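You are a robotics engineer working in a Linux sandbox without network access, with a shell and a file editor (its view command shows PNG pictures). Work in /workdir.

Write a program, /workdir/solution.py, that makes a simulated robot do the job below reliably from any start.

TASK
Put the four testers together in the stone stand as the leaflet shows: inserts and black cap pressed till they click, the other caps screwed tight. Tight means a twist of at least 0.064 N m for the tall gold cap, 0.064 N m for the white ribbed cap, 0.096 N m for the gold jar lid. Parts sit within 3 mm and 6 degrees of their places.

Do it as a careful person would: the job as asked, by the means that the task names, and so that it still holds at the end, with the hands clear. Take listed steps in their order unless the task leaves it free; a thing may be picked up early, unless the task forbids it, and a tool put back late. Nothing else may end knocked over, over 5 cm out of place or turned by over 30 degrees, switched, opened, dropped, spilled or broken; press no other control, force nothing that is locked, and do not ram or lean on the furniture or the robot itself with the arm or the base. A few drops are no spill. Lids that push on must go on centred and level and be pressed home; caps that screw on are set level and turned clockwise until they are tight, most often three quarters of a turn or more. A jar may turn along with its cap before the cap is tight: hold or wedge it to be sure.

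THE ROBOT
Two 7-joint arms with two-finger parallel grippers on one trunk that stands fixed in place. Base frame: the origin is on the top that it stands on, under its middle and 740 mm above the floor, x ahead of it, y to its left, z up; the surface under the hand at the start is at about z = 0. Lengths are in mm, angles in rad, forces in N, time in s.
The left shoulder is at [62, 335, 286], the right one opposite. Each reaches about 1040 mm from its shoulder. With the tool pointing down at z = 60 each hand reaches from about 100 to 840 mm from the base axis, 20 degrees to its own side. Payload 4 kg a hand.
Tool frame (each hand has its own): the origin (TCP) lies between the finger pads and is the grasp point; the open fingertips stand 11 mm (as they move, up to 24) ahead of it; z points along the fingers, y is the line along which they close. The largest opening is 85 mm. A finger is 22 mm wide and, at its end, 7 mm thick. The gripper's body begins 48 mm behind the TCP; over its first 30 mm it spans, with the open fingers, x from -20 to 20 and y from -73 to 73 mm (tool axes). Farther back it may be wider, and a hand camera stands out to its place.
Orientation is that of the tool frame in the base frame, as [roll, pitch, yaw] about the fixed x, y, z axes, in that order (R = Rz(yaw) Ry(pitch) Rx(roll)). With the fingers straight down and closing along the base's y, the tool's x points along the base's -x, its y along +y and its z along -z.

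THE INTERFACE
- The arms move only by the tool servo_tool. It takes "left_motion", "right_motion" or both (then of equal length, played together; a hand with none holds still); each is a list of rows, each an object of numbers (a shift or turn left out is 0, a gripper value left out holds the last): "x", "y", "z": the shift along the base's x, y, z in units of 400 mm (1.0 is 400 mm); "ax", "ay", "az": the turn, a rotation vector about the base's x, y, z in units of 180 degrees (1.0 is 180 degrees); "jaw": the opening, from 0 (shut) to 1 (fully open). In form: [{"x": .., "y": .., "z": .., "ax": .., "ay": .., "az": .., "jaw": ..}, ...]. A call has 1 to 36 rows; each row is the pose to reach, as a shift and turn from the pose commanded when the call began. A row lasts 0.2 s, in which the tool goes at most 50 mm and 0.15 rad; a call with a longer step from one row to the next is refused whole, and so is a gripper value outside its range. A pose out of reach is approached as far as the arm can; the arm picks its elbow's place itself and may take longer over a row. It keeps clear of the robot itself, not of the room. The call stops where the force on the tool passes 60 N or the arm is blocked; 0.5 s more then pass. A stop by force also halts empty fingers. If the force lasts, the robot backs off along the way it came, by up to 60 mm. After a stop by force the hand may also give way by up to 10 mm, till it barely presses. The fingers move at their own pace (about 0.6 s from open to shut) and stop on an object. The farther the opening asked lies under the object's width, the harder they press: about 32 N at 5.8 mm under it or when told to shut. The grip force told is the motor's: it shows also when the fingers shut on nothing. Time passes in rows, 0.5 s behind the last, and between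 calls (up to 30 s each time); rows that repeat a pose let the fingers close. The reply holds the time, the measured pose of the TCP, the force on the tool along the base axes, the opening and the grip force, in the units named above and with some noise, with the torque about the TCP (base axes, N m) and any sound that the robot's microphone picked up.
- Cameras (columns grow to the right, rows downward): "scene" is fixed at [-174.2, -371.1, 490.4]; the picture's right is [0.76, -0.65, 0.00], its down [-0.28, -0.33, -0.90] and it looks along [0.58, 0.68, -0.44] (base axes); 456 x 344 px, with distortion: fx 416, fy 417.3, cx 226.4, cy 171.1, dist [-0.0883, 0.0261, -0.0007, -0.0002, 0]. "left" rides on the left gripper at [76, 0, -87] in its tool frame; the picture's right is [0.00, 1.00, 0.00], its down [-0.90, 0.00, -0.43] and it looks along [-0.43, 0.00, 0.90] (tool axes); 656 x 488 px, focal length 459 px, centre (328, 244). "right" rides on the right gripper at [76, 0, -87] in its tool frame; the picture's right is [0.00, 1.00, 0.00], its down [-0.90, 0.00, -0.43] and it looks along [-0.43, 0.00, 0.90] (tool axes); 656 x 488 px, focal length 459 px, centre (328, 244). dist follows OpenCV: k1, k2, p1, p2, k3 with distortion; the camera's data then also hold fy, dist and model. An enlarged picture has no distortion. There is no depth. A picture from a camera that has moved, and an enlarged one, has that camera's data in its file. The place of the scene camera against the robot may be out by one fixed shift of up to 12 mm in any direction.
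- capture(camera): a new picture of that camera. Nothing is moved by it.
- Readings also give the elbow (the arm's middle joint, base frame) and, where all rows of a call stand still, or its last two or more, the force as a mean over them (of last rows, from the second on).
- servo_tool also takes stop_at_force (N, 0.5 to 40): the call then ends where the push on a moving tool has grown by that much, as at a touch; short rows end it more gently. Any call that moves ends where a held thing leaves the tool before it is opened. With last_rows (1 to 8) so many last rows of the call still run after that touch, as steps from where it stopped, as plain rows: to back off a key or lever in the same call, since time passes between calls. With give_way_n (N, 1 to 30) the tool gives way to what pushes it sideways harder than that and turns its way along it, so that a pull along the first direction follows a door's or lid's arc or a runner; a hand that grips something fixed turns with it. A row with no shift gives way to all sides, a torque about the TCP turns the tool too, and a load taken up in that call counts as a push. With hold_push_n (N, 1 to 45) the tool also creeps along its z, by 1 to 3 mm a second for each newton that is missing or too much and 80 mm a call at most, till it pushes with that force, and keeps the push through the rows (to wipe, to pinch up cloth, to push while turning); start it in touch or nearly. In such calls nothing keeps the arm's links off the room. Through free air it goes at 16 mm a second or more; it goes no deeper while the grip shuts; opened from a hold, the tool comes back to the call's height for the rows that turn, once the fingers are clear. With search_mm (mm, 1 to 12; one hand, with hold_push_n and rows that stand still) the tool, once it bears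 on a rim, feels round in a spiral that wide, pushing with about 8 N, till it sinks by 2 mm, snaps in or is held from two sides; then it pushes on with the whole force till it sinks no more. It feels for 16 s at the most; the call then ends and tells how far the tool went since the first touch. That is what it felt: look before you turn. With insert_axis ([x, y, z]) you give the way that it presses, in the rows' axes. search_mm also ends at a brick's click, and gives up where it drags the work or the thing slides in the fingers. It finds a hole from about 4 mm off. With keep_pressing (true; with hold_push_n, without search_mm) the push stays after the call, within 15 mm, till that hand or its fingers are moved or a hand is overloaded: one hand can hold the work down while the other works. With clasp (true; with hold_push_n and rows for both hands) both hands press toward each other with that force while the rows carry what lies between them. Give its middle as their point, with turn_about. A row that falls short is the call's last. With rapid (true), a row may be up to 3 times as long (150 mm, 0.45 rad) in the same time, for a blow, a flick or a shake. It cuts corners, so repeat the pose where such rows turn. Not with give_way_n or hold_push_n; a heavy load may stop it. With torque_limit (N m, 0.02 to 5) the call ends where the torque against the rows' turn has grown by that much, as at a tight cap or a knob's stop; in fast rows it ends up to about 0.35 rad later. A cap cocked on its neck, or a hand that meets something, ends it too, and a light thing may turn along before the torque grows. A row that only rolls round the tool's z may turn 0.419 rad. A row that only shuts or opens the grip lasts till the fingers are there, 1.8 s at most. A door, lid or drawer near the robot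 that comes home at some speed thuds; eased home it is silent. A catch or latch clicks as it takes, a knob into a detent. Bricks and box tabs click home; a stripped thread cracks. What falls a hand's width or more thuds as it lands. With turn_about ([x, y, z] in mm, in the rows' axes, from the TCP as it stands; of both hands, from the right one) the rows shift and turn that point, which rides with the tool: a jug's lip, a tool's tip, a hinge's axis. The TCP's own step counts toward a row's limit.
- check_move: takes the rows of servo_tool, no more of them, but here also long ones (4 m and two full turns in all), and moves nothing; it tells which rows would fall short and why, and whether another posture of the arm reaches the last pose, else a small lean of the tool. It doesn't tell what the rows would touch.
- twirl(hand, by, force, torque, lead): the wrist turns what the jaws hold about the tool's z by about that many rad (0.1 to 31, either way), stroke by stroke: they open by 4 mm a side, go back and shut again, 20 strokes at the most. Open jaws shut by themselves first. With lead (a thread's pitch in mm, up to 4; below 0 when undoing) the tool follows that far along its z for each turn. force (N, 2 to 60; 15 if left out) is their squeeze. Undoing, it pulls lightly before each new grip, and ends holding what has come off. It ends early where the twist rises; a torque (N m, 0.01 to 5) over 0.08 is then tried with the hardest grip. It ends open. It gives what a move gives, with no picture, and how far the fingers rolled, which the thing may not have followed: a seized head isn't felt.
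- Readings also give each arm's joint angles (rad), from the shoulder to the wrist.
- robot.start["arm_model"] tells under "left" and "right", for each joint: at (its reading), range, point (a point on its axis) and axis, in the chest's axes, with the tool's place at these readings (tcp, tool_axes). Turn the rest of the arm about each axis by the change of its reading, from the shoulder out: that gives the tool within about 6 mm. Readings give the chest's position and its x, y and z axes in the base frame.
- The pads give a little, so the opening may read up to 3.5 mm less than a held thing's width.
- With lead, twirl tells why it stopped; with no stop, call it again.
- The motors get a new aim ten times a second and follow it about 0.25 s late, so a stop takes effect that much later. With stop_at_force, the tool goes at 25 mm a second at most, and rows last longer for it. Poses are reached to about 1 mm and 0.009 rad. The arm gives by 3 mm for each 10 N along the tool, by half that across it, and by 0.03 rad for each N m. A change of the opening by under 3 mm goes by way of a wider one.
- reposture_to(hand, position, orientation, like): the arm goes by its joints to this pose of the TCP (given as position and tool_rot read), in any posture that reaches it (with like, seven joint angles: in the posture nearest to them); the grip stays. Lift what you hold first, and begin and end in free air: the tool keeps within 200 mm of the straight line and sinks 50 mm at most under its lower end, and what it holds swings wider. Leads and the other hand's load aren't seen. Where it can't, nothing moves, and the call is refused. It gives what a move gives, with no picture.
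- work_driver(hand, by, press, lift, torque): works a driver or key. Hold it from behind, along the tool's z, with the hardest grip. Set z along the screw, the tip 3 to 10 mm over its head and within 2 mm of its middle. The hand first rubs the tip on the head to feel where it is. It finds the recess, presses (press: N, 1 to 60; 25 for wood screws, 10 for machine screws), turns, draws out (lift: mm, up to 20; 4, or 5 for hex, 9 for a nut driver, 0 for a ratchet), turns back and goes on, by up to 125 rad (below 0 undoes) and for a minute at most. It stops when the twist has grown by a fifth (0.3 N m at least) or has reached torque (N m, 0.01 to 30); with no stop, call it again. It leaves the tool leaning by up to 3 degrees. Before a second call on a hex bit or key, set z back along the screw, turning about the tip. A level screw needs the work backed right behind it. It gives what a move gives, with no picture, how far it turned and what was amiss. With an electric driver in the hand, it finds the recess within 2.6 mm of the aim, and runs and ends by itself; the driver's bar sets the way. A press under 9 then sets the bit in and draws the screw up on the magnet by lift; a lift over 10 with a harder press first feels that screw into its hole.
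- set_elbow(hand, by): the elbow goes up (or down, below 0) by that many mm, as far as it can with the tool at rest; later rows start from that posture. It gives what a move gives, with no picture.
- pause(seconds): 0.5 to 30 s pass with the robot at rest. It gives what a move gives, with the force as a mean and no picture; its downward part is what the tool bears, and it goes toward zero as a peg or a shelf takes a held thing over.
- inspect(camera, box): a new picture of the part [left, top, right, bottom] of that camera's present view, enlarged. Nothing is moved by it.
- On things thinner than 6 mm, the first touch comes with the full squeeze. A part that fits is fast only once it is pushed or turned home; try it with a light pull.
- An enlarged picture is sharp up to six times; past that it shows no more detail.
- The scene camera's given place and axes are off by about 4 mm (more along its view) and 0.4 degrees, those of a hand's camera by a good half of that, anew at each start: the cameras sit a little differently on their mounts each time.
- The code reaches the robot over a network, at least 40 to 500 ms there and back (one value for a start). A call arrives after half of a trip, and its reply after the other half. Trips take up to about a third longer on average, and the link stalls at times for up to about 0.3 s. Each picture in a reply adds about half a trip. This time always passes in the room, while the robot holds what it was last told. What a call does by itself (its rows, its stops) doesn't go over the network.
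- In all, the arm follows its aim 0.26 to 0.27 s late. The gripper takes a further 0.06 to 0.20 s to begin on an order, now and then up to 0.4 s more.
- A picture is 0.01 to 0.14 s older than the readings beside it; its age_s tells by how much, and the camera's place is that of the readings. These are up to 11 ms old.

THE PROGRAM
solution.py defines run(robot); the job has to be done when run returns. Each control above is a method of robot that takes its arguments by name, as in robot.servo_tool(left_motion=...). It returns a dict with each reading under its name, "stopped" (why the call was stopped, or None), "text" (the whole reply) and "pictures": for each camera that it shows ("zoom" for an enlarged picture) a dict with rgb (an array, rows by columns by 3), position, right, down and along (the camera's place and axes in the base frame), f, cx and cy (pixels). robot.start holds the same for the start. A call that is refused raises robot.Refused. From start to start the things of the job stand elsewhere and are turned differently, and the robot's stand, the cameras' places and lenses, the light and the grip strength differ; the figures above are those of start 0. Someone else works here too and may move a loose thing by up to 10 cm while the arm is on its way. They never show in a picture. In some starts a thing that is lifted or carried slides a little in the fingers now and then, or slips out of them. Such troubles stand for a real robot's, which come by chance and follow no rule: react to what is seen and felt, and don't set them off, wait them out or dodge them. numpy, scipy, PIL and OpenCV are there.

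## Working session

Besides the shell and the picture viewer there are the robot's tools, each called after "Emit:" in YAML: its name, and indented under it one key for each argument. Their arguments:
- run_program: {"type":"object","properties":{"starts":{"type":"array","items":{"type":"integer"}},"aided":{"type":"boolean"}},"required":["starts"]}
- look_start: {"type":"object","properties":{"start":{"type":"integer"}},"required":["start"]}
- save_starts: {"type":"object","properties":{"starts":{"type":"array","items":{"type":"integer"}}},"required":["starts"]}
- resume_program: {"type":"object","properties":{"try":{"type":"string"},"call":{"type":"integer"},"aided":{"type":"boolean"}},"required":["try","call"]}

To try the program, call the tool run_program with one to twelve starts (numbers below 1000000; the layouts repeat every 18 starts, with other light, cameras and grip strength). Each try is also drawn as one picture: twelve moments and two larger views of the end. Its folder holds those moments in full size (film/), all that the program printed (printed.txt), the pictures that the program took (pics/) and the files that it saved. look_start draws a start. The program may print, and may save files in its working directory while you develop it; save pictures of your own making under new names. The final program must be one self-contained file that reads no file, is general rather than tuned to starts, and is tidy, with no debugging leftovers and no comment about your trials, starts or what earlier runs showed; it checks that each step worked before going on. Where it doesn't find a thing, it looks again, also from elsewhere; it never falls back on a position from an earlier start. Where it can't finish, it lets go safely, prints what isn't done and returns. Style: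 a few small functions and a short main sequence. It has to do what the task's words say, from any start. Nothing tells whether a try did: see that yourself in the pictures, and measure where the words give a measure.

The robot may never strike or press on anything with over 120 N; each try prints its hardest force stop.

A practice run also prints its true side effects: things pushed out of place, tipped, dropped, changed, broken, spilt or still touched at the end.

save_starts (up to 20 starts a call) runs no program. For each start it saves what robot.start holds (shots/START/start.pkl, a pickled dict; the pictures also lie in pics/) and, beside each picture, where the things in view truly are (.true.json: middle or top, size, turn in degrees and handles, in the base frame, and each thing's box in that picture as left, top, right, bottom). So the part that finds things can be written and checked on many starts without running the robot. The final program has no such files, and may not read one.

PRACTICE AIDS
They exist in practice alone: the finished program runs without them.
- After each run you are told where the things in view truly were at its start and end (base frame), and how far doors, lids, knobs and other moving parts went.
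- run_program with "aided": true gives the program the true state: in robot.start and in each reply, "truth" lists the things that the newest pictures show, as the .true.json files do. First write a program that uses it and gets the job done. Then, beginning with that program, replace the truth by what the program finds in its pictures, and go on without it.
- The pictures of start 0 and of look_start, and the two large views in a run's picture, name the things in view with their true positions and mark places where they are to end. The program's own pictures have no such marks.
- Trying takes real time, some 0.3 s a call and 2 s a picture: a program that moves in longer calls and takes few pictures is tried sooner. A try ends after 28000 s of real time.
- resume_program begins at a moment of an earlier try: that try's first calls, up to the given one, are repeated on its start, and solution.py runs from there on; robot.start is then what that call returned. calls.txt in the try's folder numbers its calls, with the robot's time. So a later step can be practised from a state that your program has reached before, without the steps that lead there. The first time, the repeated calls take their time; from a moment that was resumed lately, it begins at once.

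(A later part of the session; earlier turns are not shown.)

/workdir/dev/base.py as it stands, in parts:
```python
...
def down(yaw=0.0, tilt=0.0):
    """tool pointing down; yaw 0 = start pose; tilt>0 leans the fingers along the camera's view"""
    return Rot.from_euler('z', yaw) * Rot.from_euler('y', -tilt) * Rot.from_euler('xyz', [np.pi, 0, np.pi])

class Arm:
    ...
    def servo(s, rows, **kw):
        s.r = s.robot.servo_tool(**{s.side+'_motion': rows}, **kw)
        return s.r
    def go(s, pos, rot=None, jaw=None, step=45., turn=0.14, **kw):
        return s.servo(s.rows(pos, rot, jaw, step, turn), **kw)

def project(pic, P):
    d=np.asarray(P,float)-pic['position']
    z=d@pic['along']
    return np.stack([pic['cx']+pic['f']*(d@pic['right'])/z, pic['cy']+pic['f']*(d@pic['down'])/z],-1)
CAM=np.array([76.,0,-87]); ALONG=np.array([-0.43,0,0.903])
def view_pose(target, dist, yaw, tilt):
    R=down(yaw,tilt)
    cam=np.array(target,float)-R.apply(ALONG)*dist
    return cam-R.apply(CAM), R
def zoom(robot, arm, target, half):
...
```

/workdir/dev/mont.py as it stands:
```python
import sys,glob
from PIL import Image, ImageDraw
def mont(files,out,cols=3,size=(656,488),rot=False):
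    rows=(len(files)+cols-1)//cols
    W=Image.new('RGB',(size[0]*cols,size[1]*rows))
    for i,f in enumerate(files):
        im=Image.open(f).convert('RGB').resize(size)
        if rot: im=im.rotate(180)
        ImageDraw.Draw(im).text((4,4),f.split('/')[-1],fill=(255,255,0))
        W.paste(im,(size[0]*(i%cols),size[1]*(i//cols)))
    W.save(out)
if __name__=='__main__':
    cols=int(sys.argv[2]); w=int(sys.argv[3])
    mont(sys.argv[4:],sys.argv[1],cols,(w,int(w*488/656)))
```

View /workdir/tmp/a.png

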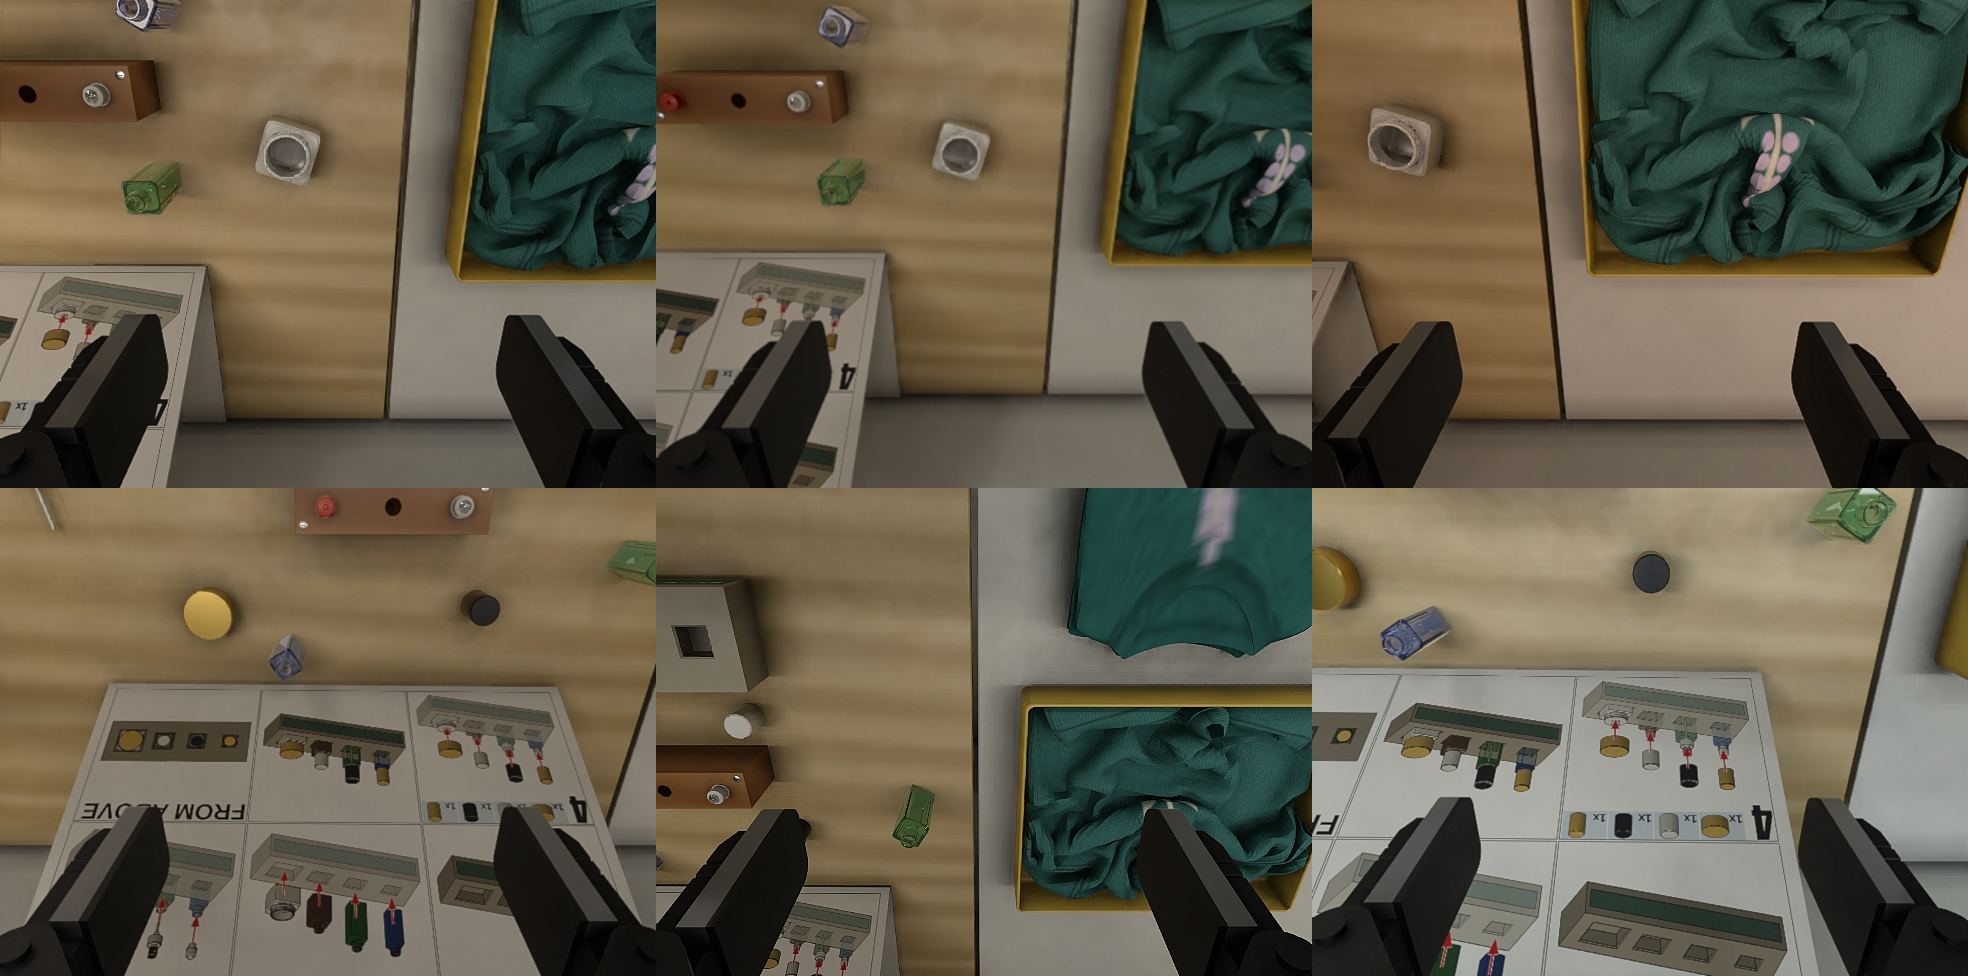

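```bash
cd /workdir; cat >> dev/base.py <<'E'

UPPER, FORE, HAND = 420.8, 314.3, 309.5
def ik(side, pos, R):
    s = 1 if side=='left' else -1
    R = R.as_matrix()
    w = np.asarray(pos,float) - R[:,2]*HAND - [60, 330*s, 286]
    az=np.arctan2(w[1],w[0]); r=np.hypot(w[0],w[1]); D=np.linalg.norm(w)
    c=(D*D-UPPER**2-FORE**2)/(2*UPPER*FORE)
    q4=np.arccos(np.clip(c,-1,1))
    q2=np.arctan2(r,w[2])-np.arctan2(FORE*np.sin(q4),UPPER+FORE*np.cos(q4))
    W=Rot.from_euler('ZY',[az,q2+q4]).as_matrix().T@R@np.diag([-1,-1,1])
    a,b,g=Rot.from_matrix(W).as_euler('ZYZ')
    q=np.array([-s*az,q2,0,q4,s*a,b,s*g])
    ok = 0.2<q4<2.48 and 0.1<b<1.98 and abs(g)<3.0 and abs(a)<3.0 and abs(az)<3.0
    return q, ok
def jump(arm,pos,R):
    q,ok=ik(arm.side,pos,R)
    arm.r=arm.robot.reposture_to(hand=arm.side,position=[float(v) for v in pos],orientation=R.as_euler('xyz').tolist(),like=q.tolist())
    print('jump',ok,np.round(pos,1),arm.pos,q.round(2),arm.r[arm.side+'_joint angles'],arm.r['t'],arm.r['stopped'], np.round((arm.rot*R.inv()).as_rotvec(),4))
    return arm.r
E
cat dev/base.py > solution.py; cat >> solution.py <<'E'
import time
def run(robot):
    L=Arm(robot,'left'); R=Arm(robot,'right'); out={}
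    t0=time.time()
    print(jump(R,[330,-130,200],down(np.pi/2+0.3,0.8))['text'])
    jump(L,[400,230,330],down(0.3+np.pi/2,0))
    print(time.time()-t0)
    for yaw in (np.pi/2+0.3,np.pi+0.3):
        jump(L,[280,130,230],down(yaw,0))
        jump(R,[330,-50,230],down(np.pi/2+0.3,1.1))
        for w in (85,45,25,0):
            L.servo([{'jaw':w/85}]*3)
            out[yaw,w]=(robot.capture(camera='right')['pictures']['right'],L.r)
            if yaw>3: out['own',w]=(robot.capture(camera='left')['pictures']['left'],L.r)
            print(w,L.r['left_grip_width'],L.r['left_finger_force'],time.time()-t0)
    jump(R,[330,-330,330],down(np.pi,0))
    for p,yaw in (([280,30,200],np.pi),([150,150,200],-np.pi*0.65)):
        try:
            jump(L,p,down(yaw,0.6)); L.servo([{'jaw':1}])
            out['pole',yaw]=(robot.capture(camera='left')['pictures']['left'],L.r)
        except robot.Refused as e: print(e)
    pickle.dump(out,open('close.pkl','wb'))
E
```

```text
(no output)
```

Emit:
run_program:
  starts: [1]

```text
start 1: the program ran to its end; ended at 55 s after 33 calls; force stops 0; side effects: none; picture: runs/006_start1/film.png
truly, at the start (base frame, mm): square roll-on bottle middle [491.0, 353.0, 32.0], turned 58.0 degrees; square spray bottle middle [348.0, 296.0, 34.0], turned -121.0 degrees; square oil bottle middle [450.0, 245.0, 26.0], turned -17.0 degrees; square cream jar middle [208.0, 310.0, 19.0], turned -29.0 degrees; roller ball middle [401.0, 213.0, 54.0], turned -90.0 degrees; tall gold cap middle [399.0, 55.0, 15.0], turned -12.0 degrees; black spray cap middle [189.0, 151.0, 16.0], turned 80.0 degrees; red dripper middle [401.0, 117.0, 53.0], turned -90.0 degrees; white ribbed cap middle [199.0, 57.0, 14.0], turned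 167.0 degrees; inner lid middle [440.0, -66.0, 7.0], turned -64.0 degrees; gold jar lid middle [318.0, -75.0, 11.0], turned 25.0 degrees; teal t-shirt middle [445.0, 604.0, 18.0]; yellow basket middle [436.0, 605.0, 23.0], turned 90.0 degrees; folded teal t-shirt middle [181.0, 590.0, 31.0], turned -89.0 degrees; stone tester stand middle [276.0, 130.0, 20.0], turned -90.0 degrees; folded teal t-shirt middle [186.0, 597.0, 10.0], turned -91.0 degrees
truly, at the end (base frame, mm): square roll-on bottle middle [491.0, 353.0, 32.0], turned 58.0 degrees; square spray bottle middle [348.0, 296.0, 34.0], turned -121.0 degrees; square oil bottle middle [450.0, 245.0, 26.0], turned -17.0 degrees; square cream jar middle [208.0, 310.0, 19.0], turned -29.0 degrees; roller ball middle [401.0, 213.0, 54.0], turned -90.0 degrees; tall gold cap middle [399.0, 55.0, 15.0], turned -12.0 degrees; spray pump middle [80.0, 131.0, 10.0], turned 72.0 degrees; black spray cap middle [189.0, 151.0, 16.0], turned 80.0 degrees; red dripper middle [401.0, 117.0, 53.0], turned -90.0 degrees; white ribbed cap middle [199.0, 57.0, 14.0], turned 167.0 degrees; inner lid middle [440.0, -66.0, 7.0], turned -64.0 degrees; gold jar lid middle [318.0, -75.0, 11.0], turned 25.0 degrees; stone tester stand middle [276.0, 130.0, 20.0], turned -90.0 degrees; left post wall middle [278.0, -349.0, 90.0], turned -90.0 degrees; right post wall middle [278.0, -385.0, 90.0], turned -90.0 degrees; sloping side wall middle [278.0, -304.0, 52.0], turned -90.0 degrees
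0.39  0.    2.16 -0.86  1.11 -0.63] [-0.028, 0.384, 0.009, 2.157, -0.853, 1.114, -0.637] 9.3 None [-0.0046  0.0012  0.0004]
t: 9.3
left_position: [450.8, 602.3, 251.7]
left_tool_rot: [3.14, 0.0, 3.141]
left_wrist_force: [-0.2, 0.0, 0.6]
left_wrist_torque: [-0.02, 0.0, 0.02]
left_grip_width: 85.1
left_finger_force: 0.0
left_joint angles: [-0.333, 0.456, 0.426, 1.482, -0.192, 1.246, -2.36]
left_elbow: [236.4, 397.1, 663.1]
right_position: [329.7, -129.6, 200.1]
right_tool_rot: [3.138, 0.796, -1.273]
right_wrist_force: [0.6, 0.2, 0.5]
right_wrist_torque: [-0.01, -0.01, -0.02]
right_grip_width: 85.2
right_finger_force: 0.1
right_joint angles: [-0.028, 0.384, 0.009, 2.157, -0.853, 1.114, -0.637]
right_elbow: [218.7, -341.7, 674.2]
chest position: [-0.1, -0.1, 285.9]
chest axes: [[1.0, 0.0, 0.0], [0.0, 1.0, 0.0], [0.0, 0.0, 1.0]]
jump True [400 230 330] [399.9 230.6 329.7] [ 0.29  0.11  0.    1.67 -0.    1.36  0.98] [0.209, 0.112, -0.08, 1.667, 0.009, 1.361, 0.974] 19.7 None [-0.0014 -0.0021  0.0058]
23.75126075744629
jump True [280 130 230] [279.6 130.  230.3] [ 0.74  0.07  0.    2.06 -0.    1.01  0.53] [0.7, 0.072, -0.037, 2.056, 0.005, 1.012, 0.534] 21.8 None [-0.0014 -0.0021 -0.0032]
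jump True [330 -50 230] [330.6 -49.8 230.4] [ 0.05  0.52  0.    2.15 -1.13  1.26 -0.48] [0.04, 0.522, -0.007, 2.143, -1.122, 1.262, -0.485] 23.4 None [-0.0021  0.0001  0.0052]
85 85.1 0.0 32.18858623504639
45 45.3 0.0 35.369656801223755
25 25.0 0.1 38.050718784332275
0 0.0 15.4 41.344969034194946
jump True [280 130 230] [280.  130.3 230.7] [ 0.74  0.07  0.    2.06  0.    1.01 -1.04] [0.756, 0.068, 0.026, 2.058, -0.003, 1.012, -1.028] 34.9 None [-0.0044 -0.0014  0.002 ]
jump True [330 -50 230] [330.5 -50.2 230.1] [ 0.05  0.52  0.    2.15 -1.13  1.26 -0.48] [0.038, 0.522, -0.007, 2.145, -1.124, 1.262, -0.483] 35.7 None [-0.0021  0.0001  0.0032]
85 85.1 0.1 53.5936074256897
45 45.2 0.1 56.8942506313324
25 25.3 0.0 60.05142426490784
0 0.0 15.5 63.90347194671631
jump True [ 330 -330  330] [ 330.1 -329.9  329.4] [ 0.   -0.09  0.    1.87  0.    1.36 -0.  ] [0.019, -0.093, 0.021, 1.873, 0.002, 1.358, 0.002] 46.8 None [-0.0006 -0.003  -0.    ]
jump True [280  30 200] [280.7  29.8 200.2] [ 0.65  0.6   0.    1.58 -0.35  1.47 -0.52] [0.654, 0.602, 0.012, 1.571, -0.353, 1.482, -0.517] 49.0 None [ 0.003  0.004 -0.002]
jump False [150 150 200] [150.3 149.9 200.5] [ 0.14 -0.04  0.    2.54 -0.69  0.99 -0.75] [-0.04, -0.044, -0.171, 2.532, -0.691, 1.0, -0.745] 53.7 None [ 0.0028 -0.0011  0.0012]
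```

```bash
cd /workdir; d=$(ls -d runs/* | tail -1); cat $d/printed.txt; python3 dev/mont.py tmp/a.png 4 492 $(ls $d/pics/*.png | tail -n +4)
```

```text
jump True [ 330 -130  200] [ 329.7 -129.6  200.1] [-0.04  0.39  0.    2.16 -0.86  1.11 -0.63] [-0.028, 0.384, 0.009, 2.157, -0.853, 1.114, -0.637] 9.3 None [-0.0046  0.0012  0.0004]
t: 9.3
left_position: [450.8, 602.3, 251.7]
left_tool_rot: [3.14, 0.0, 3.141]
left_wrist_force: [-0.2, 0.0, 0.6]
left_wrist_torque: [-0.02, 0.0, 0.02]
left_grip_width: 85.1
left_finger_force: 0.0
left_joint angles: [-0.333, 0.456, 0.426, 1.482, -0.192, 1.246, -2.36]
left_elbow: [236.4, 397.1, 663.1]
right_position: [329.7, -129.6, 200.1]
right_tool_rot: [3.138, 0.796, -1.273]
right_wrist_force: [0.6, 0.2, 0.5]
right_wrist_torque: [-0.01, -0.01, -0.02]
right_grip_width: 85.2
right_finger_force: 0.1
right_joint angles: [-0.028, 0.384, 0.009, 2.157, -0.853, 1.114, -0.637]
right_elbow: [218.7, -341.7, 674.2]
chest position: [-0.1, -0.1, 285.9]
chest axes: [[1.0, 0.0, 0.0], [0.0, 1.0, 0.0], [0.0, 0.0, 1.0]]
jump True [400 230 330] [399.9 230.6 329.7] [ 0.29  0.11  0.    1.67 -0.    1.36  0.98] [0.209, 0.112, -0.08, 1.667, 0.009, 1.361, 0.974] 19.7 None [-0.0014 -0.0021  0.0058]
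23.75126075744629
jump True [280 130 230] [279.6 130.  230.3] [ 0.74  0.07  0.    2.06 -0.    1.01  0.53] [0.7, 0.072, -0.037, 2.056, 0.005, 1.012, 0.534] 21.8 None [-0.0014 -0.0021 -0.0032]
jump True [330 -50 230] [330.6 -49.8 230.4] [ 0.05  0.52  0.    2.15 -1.13  1.26 -0.48] [0.04, 0.522, -0.007, 2.143, -1.122, 1.262, -0.485] 23.4 None [-0.0021  0.0001  0.0052]
85 85.1 0.0 32.18858623504639
45 45.3 0.0 35.369656801223755
25 25.0 0.1 38.050718784332275
0 0.0 15.4 41.344969034194946
jump True [280 130 230] [280.  130.3 230.7] [ 0.74  0.07  0.    2.06  0.    1.01 -1.04] [0.756, 0.068, 0.026, 2.058, -0.003, 1.012, -1.028] 34.9 None [-0.0044 -0.0014  0.002 ]
jump True [330 -50 230] [330.5 -50.2 230.1] [ 0.05  0.52  0.    2.15 -1.13  1.26 -0.48] [0.038, 0.522, -0.007, 2.145, -1.124, 1.262, -0.483] 35.7 None [-0.0021  0.0001  0.0032]
85 85.1 0.1 53.5936074256897
45 45.2 0.1 56.8942506313324
25 25.3 0.0 60.05142426490784
0 0.0 15.5 63.90347194671631
jump True [ 330 -330  330] [ 330.1 -329.9  329.4] [ 0.   -0.09  0.    1.87  0.    1.36 -0.  ] [0.019, -0.093, 0.021, 1.873, 0.002, 1.358, 0.002] 46.8 None [-0.0006 -0.003  -0.    ]
jump True [280  30 200] [280.7  29.8 200.2] [ 0.65  0.6   0.    1.58 -0.35  1.47 -0.52] [0.654, 0.602, 0.012, 1.571, -0.353, 1.482, -0.517] 49.0 None [ 0.003  0.004 -0.002]
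jump False [150 150 200] [150.3 149.9 200.5] [ 0.14 -0.04  0.    2.54 -0.69  0.99 -0.75] [-0.04, -0.044, -0.171, 2.532, -0.691, 1.0, -0.745] 53.7 None [ 0.0028 -0.0011  0.0012]
```

View /workdir/tmp/a.png

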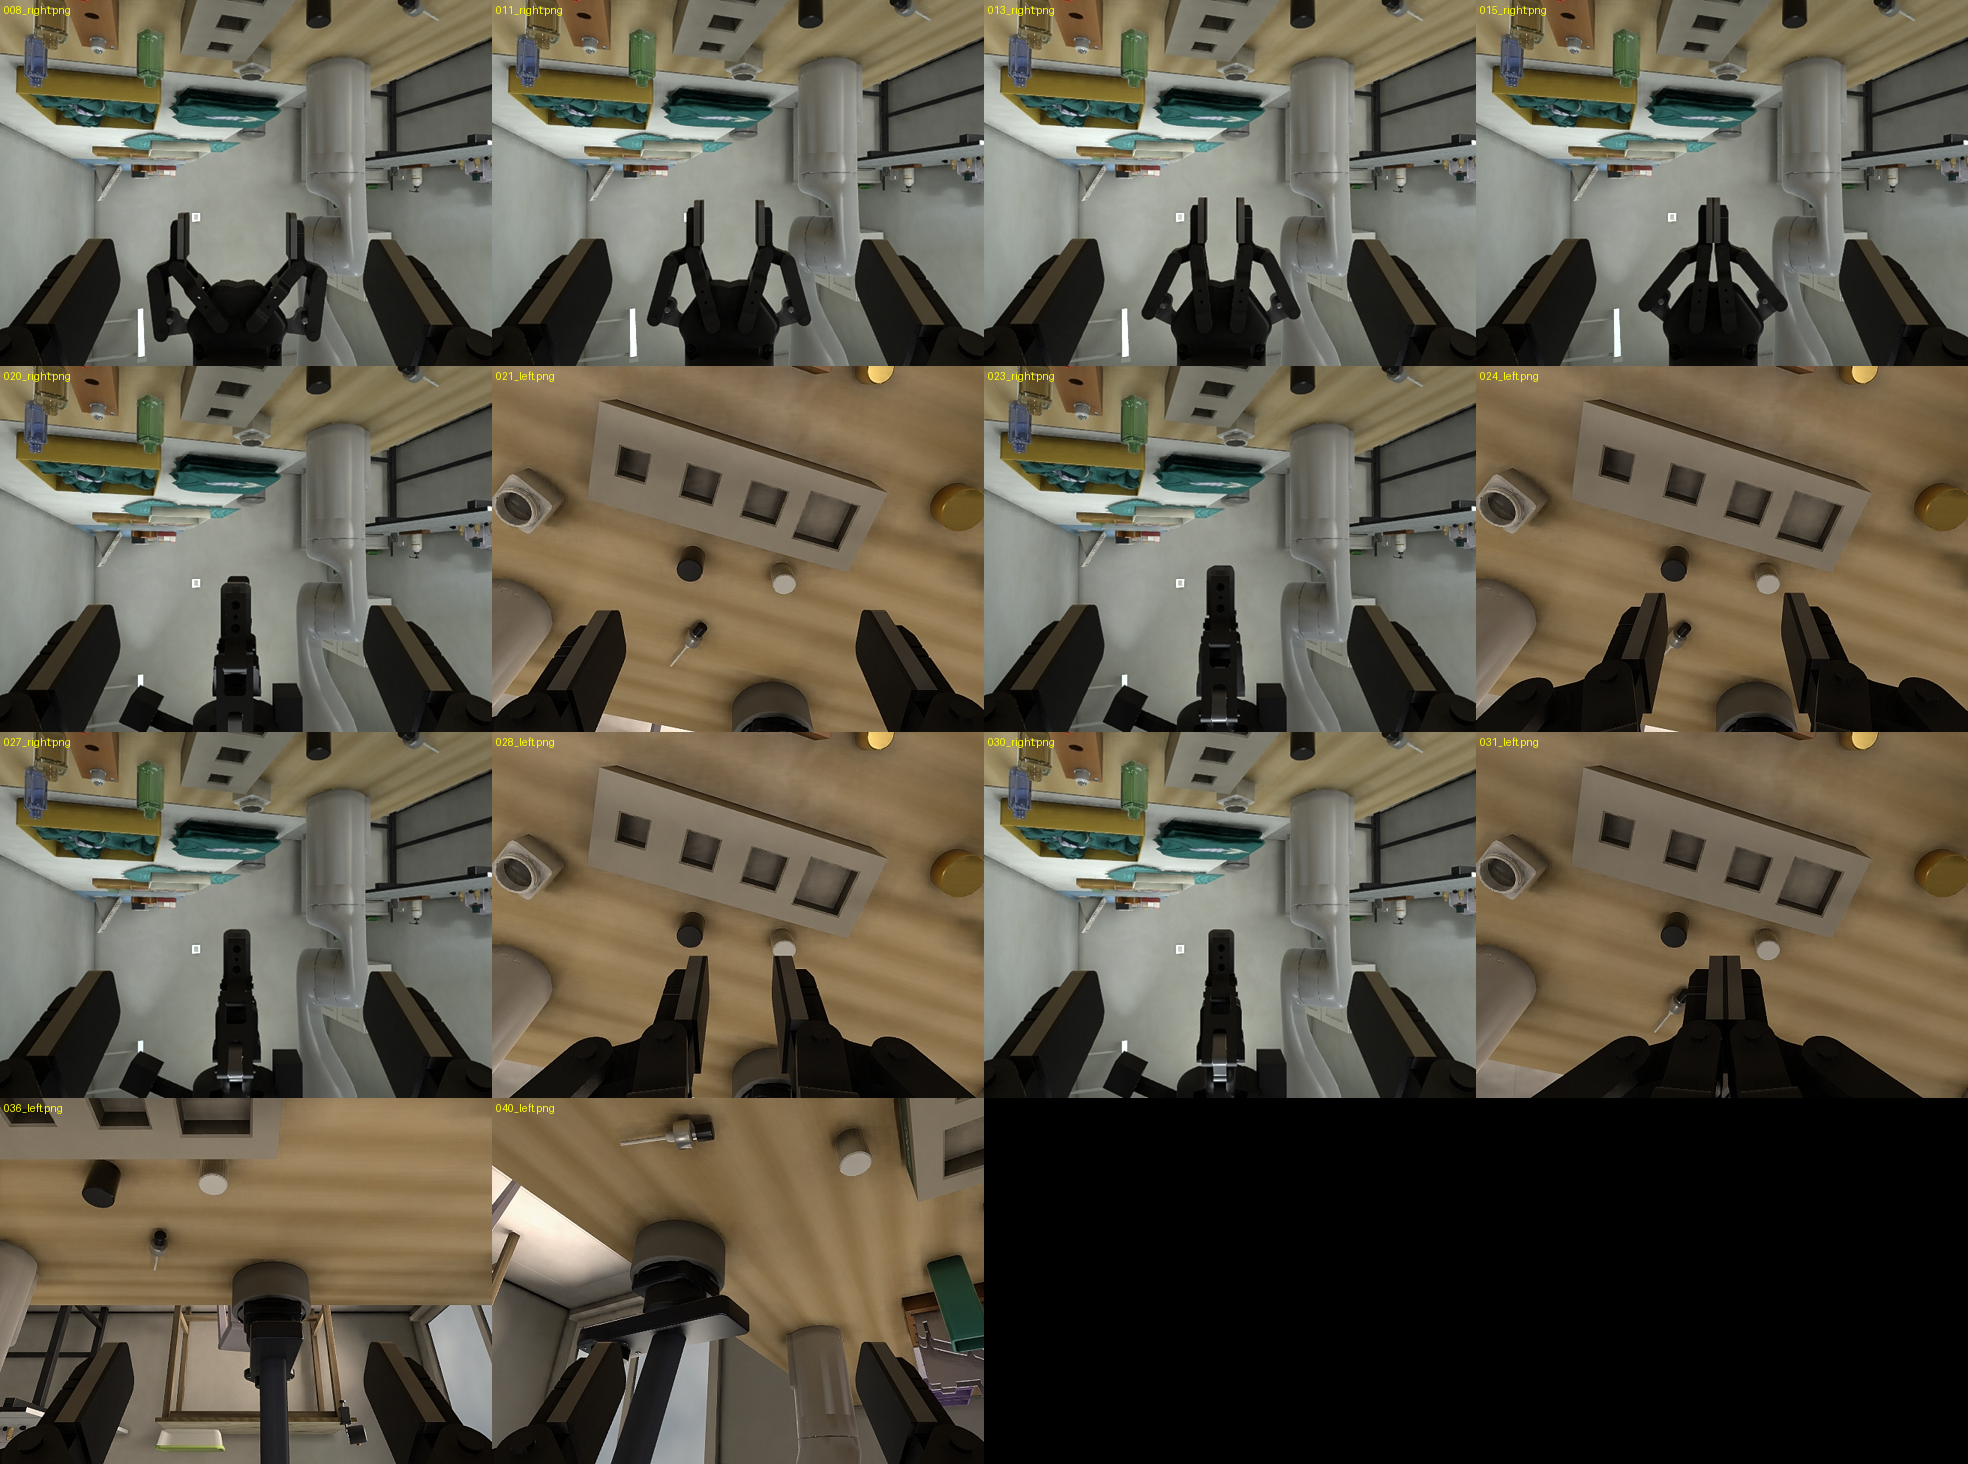

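```bash
cd /workdir; cat > dev/rect.py <<'E'
import numpy as np, cv2, pickle, sys
sys.path.insert(0,'dev')
from base import *
def rect(pic,O,U,V,ur,vr,s=3,grid=20):
    u=np.arange(ur[0],ur[1],1/s); v=np.arange(vr[0],vr[1],1/s)
    P=np.asarray(O,float)+u[None,:,None]*np.asarray(U,float)+v[:,None,None]*np.asarray(V,float)
    uv=(project(pic,P)-0.5).astype(np.float32)
    im=cv2.remap(np.ascontiguousarray(pic['rgb'][...,::-1]),uv[...,0],uv[...,1],cv2.INTER_CUBIC)
    im=(255*(im/255.)**0.6).astype(np.uint8)
    if grid:
      for a in range(int(np.ceil(ur[0]/grid)*grid),int(ur[1]),grid):
        x=int(round((a-ur[0])*s)); im[:,x]=im[:,x]*0.5+np.array([0,127,127]); cv2.putText(im,str(a),(x+1,12),0,0.4,(0,0,255))
      for a in range(int(np.ceil(vr[0]/grid)*grid),int(vr[1]),grid):
        y=int(round((a-vr[0])*s)); im[y]=im[y]*0.5+np.array([0,127,127]); cv2.putText(im,str(a),(1,y-2),0,0.4,(0,0,255))
    return im
if __name__=='__main__':
    d=pickle.load(open('runs/006_start1/close.pkl','rb'))
    ims=[]
    for (yaw,w),(pic,r) in d.items():
        if yaw in('own','pole'): continue
        R=Rot.from_euler('xyz',r['left_tool_rot']).as_matrix(); O=np.array(r['left_position'])
        if yaw<3 and w in(85,45,25): ims.append(rect(pic,O,R[:,1],R[:,2],(-100,100),(-125,40),3))
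        elif yaw>3 and w==25: ims.append(rect(pic,O,R[:,0],R[:,2],(-90,110),(-125,40),3))
    pic,r=d['pole',-np.pi*0.65]
    a=rect(pic,[0,0,0],[1,0,0],[0,0,-1],(-200,200),(-300,30),1.5,50)
    pic,r=d['pole',np.pi]
    b=rect(pic,[0,0,0],[0,1,0],[0,0,-1],(-200,200),(-300,30),1.5,50)
    cv2.imwrite('tmp/a.png',np.vstack([np.hstack(ims[:3]),np.hstack([ims[3],a,b])]))
E
python3 dev/rect.py
```

```text
(no output)
```

View /workdir/tmp/a.png

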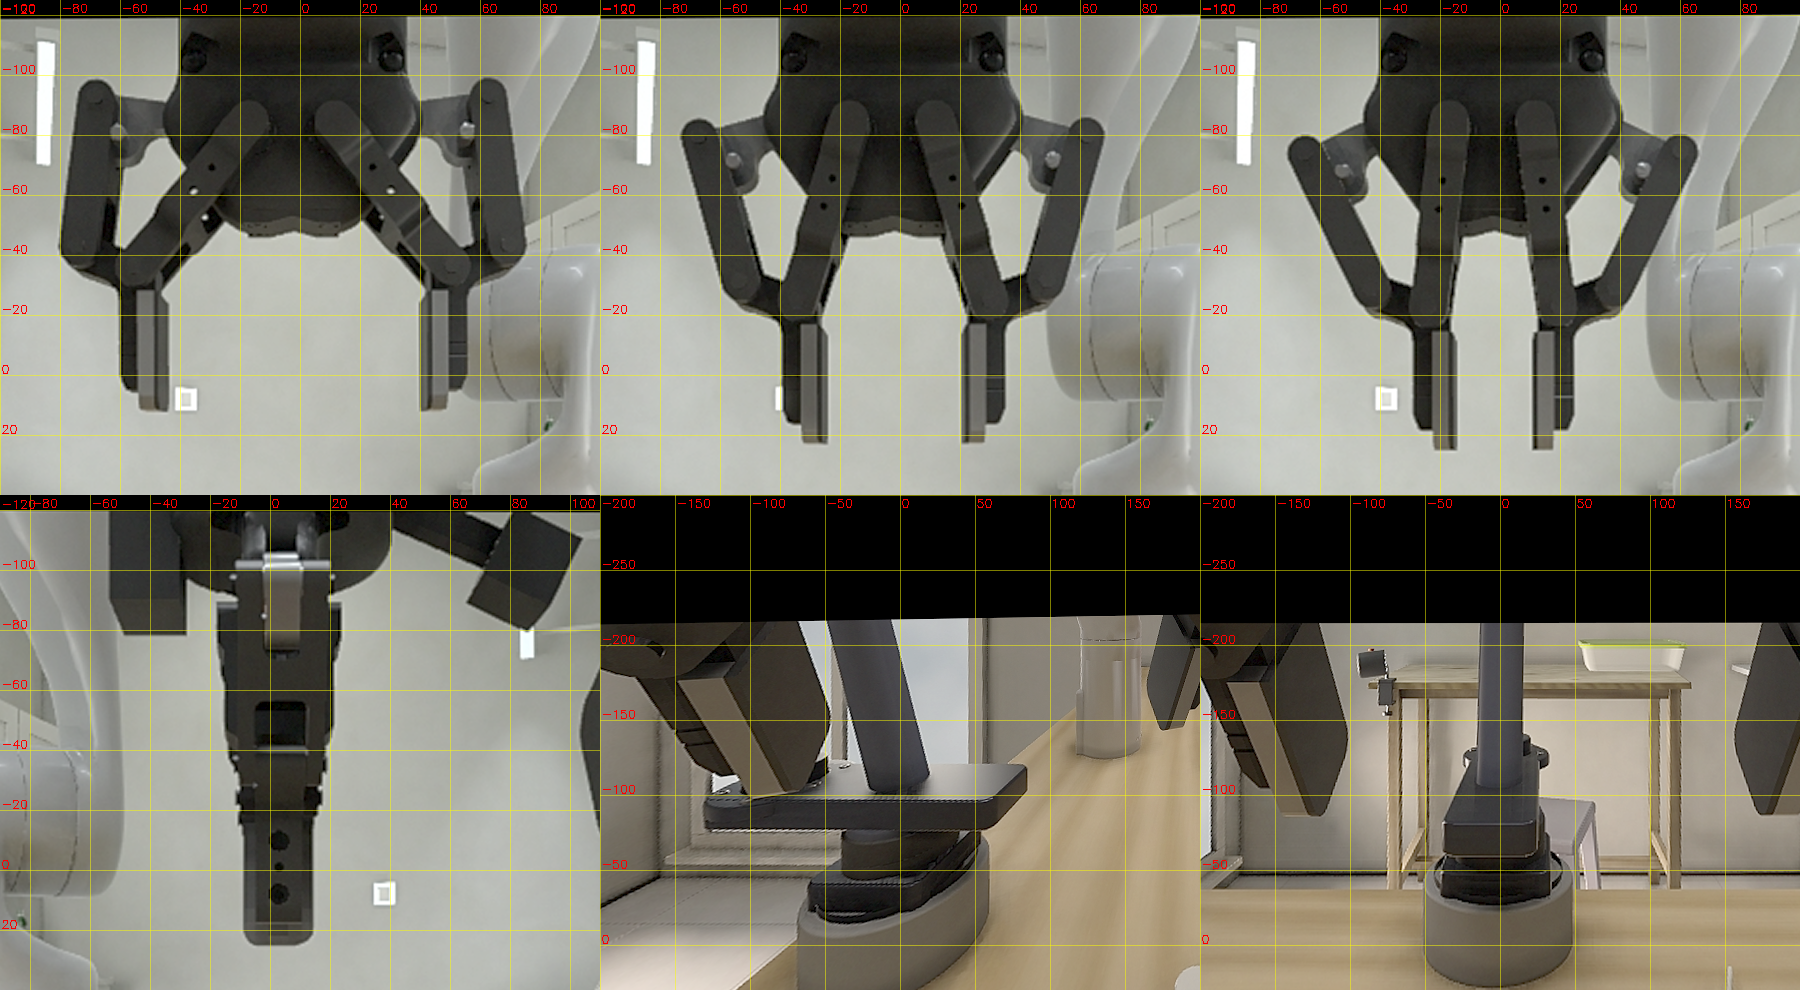

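```bash
cd /workdir; python3 - <<'E'
import pickle,numpy as np
from scipy.spatial.transform import Rotation as Rot
for s in range(8):
    d=pickle.load(open(f'shots/{s}/start.pkl','rb'))
    for side in('left','right'):
        R=Rot.from_euler('xyz',d[side+'_tool_rot']).inv(); p=d['pictures'][side]
        print(s,side,R.apply(p['position']-d[side+'_position']).round(1),R.apply(p['along']).round(4),R.apply(p['right']).round(4),p['f'],p['cx'],p['cy'])
E
cat dev/base.py > solution.py; cat >> solution.py <<'E'
import time
def look(robot,arm,target,dist,slope,pref,out,key,half=None):
    best=None
    q0=np.array(arm.r[arm.side+'_joint angles'])
    for yaw in np.arange(0,6.28,0.1):
        pos,R=view_pose(target,dist,yaw,slope-0.445)
        q,ok=ik(arm.side,pos,R)
        if not ok or pos[0]>520 or pos[0]<130 or np.hypot(pos[0]-60,pos[1]-330)<130: continue
        cam=pos+R.apply(CAM)
        if cam[0]>560 or np.hypot(cam[0]-60,cam[1]-330)<130 or cam[0]<110: continue
        c=np.abs(q-q0).max() if pref is None else abs((yaw-pref+np.pi)%(2*np.pi)-np.pi)
        if best is None or c<best[0]: best=(c,pos,R)
    if best is None: print('no view',key); return
    try: jump(arm,best[1],best[2])
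    except robot.Refused as e: print(key,e); return
    if half is None: pic=robot.capture(camera=arm.side)['pictures'][arm.side]
    else: pic=zoom(robot,arm,target,half)[0]
    out[key]=(pic,{k:v for k,v in arm.r.items() if k not in('pictures','truth')})
def run(robot):
    L=Arm(robot,'left'); R=Arm(robot,'right'); out={}
    R.go([375,-330,330])
    S=[276,130,40]
    for i,(dist,slope,pref) in enumerate([(300,0.3,-1.0),(260,0.1,-2),(330,0.5,3.1),(260,0.2,2.2),(300,0.4,1.2),(420,0.1,1.5)]):
        look(robot,L,S,dist,slope,pref,out,('stand',i))
    things=dict(rollon=[491,353,32],spray=[348,296,34],oil=[450,245,26],jar=[208,310,19],ball=[401,213,54],drip=[401,117,53],gold=[399,55,15],inner=[440,-66,7],lid=[318,-75,11],white=[199,57,14],black=[189,151,16],pump=[80,131,10])
    for n,p in things.items():
        for slope,dist in ((0.05,290),(1.05,420)):
            look(robot,L,p,dist,slope,None,out,(n,slope),42 if n in('rollon','spray','pump') else 30)
    look(robot,L,[401,165,50],300,0.05,None,out,('rack',0),75)
    look(robot,L,[401,165,50],400,0.9,None,out,('rack',1),75)
    for k,y in enumerate((50,106,162,218)):
        look(robot,L,[276,y,40],280,0.35,None,out,('pocket',k),30)
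    pickle.dump(out,open('close.pkl','wb'))
E
```

```text
0 left [ 76.1   0.5 -86.4] [-0.4297  0.0012  0.903 ] [-7.0e-04  1.0e+00 -1.6e-03] 458.9 328.0 244.0
0 right [ 75.3   1.1 -86.7] [-0.4291  0.      0.9033] [-1.e-04  1.e+00 -0.e+00] 458.9 328.0 244.0
1 left [ 75.6   0.4 -86.3] [-4.302e-01 -8.000e-04  9.027e-01] [0.0016 1.     0.0016] 458.9 328.0 244.0
1 right [ 74.9   0.4 -86.5] [-0.4302 -0.0015  0.9027] [4.0e-04 1.0e+00 1.9e-03] 458.9 328.0 244.0
2 left [ 76.4   0.1 -86.4] [-0.429  -0.0015  0.9033] [-7.0e-04  1.0e+00  1.4e-03] 458.9 328.0 244.0
2 right [ 76.2   0.3 -86.6] [-0.4291 -0.0014  0.9032] [3.0e-04 1.0e+00 1.6e-03] 458.9 328.0 244.0
3 left [ 75.2   0.5 -86.5] [-0.4312  0.0024  0.9023] [ 7.0e-04  1.0e+00 -2.3e-03] 458.9 328.0 244.0
3 right [ 74.7  -0.3 -86.5] [-0.4305  0.0028  0.9026] [ 7.0e-04  1.0e+00 -2.8e-03] 458.9 328.0 244.0
4 left [ 75.1  -0.4 -86.6] [-0.4295 -0.0011  0.9031] [7.0e-04 1.0e+00 1.6e-03] 458.9 328.0 244.0
4 right [ 75.7  -0.8 -86.5] [-4.294e-01 -7.000e-04  9.031e-01] [1.e-04 1.e+00 8.e-04] 458.9 328.0 244.0
5 left [ 75.7   0.1 -86.5] [-0.4306  0.0014  0.9026] [ 2.e-03  1.e+00 -6.e-04] 458.9 328.0 244.0
5 right [ 75.3   0.3 -86.5] [-0.4297  0.0013  0.903 ] [ 2.5e-03  1.0e+00 -2.0e-04] 458.9 328.0 244.0
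6 left [ 76.8   0.4 -86.1] [-0.4319 -0.0017  0.9019] [-0.0014  1.      0.0011] 458.9 328.0 244.0
6 right [ 75.6   0.8 -86.4] [-4.313e-01  2.000e-04  9.022e-01] [-5.e-04  1.e+00 -6.e-04] 458.9 328.0 244.0
7 left [ 76.2   0.2 -86.7] [-0.4295 -0.0015  0.9031] [-7.0e-04  1.0e+00  1.4e-03] 458.9 328.0 244.0
7 right [ 75.9   0.7 -86.4] [-4.301e-01  1.000e-04  9.028e-01] [-5.e-04  1.e+00 -3.e-04] 458.9 328.0 244.0
```

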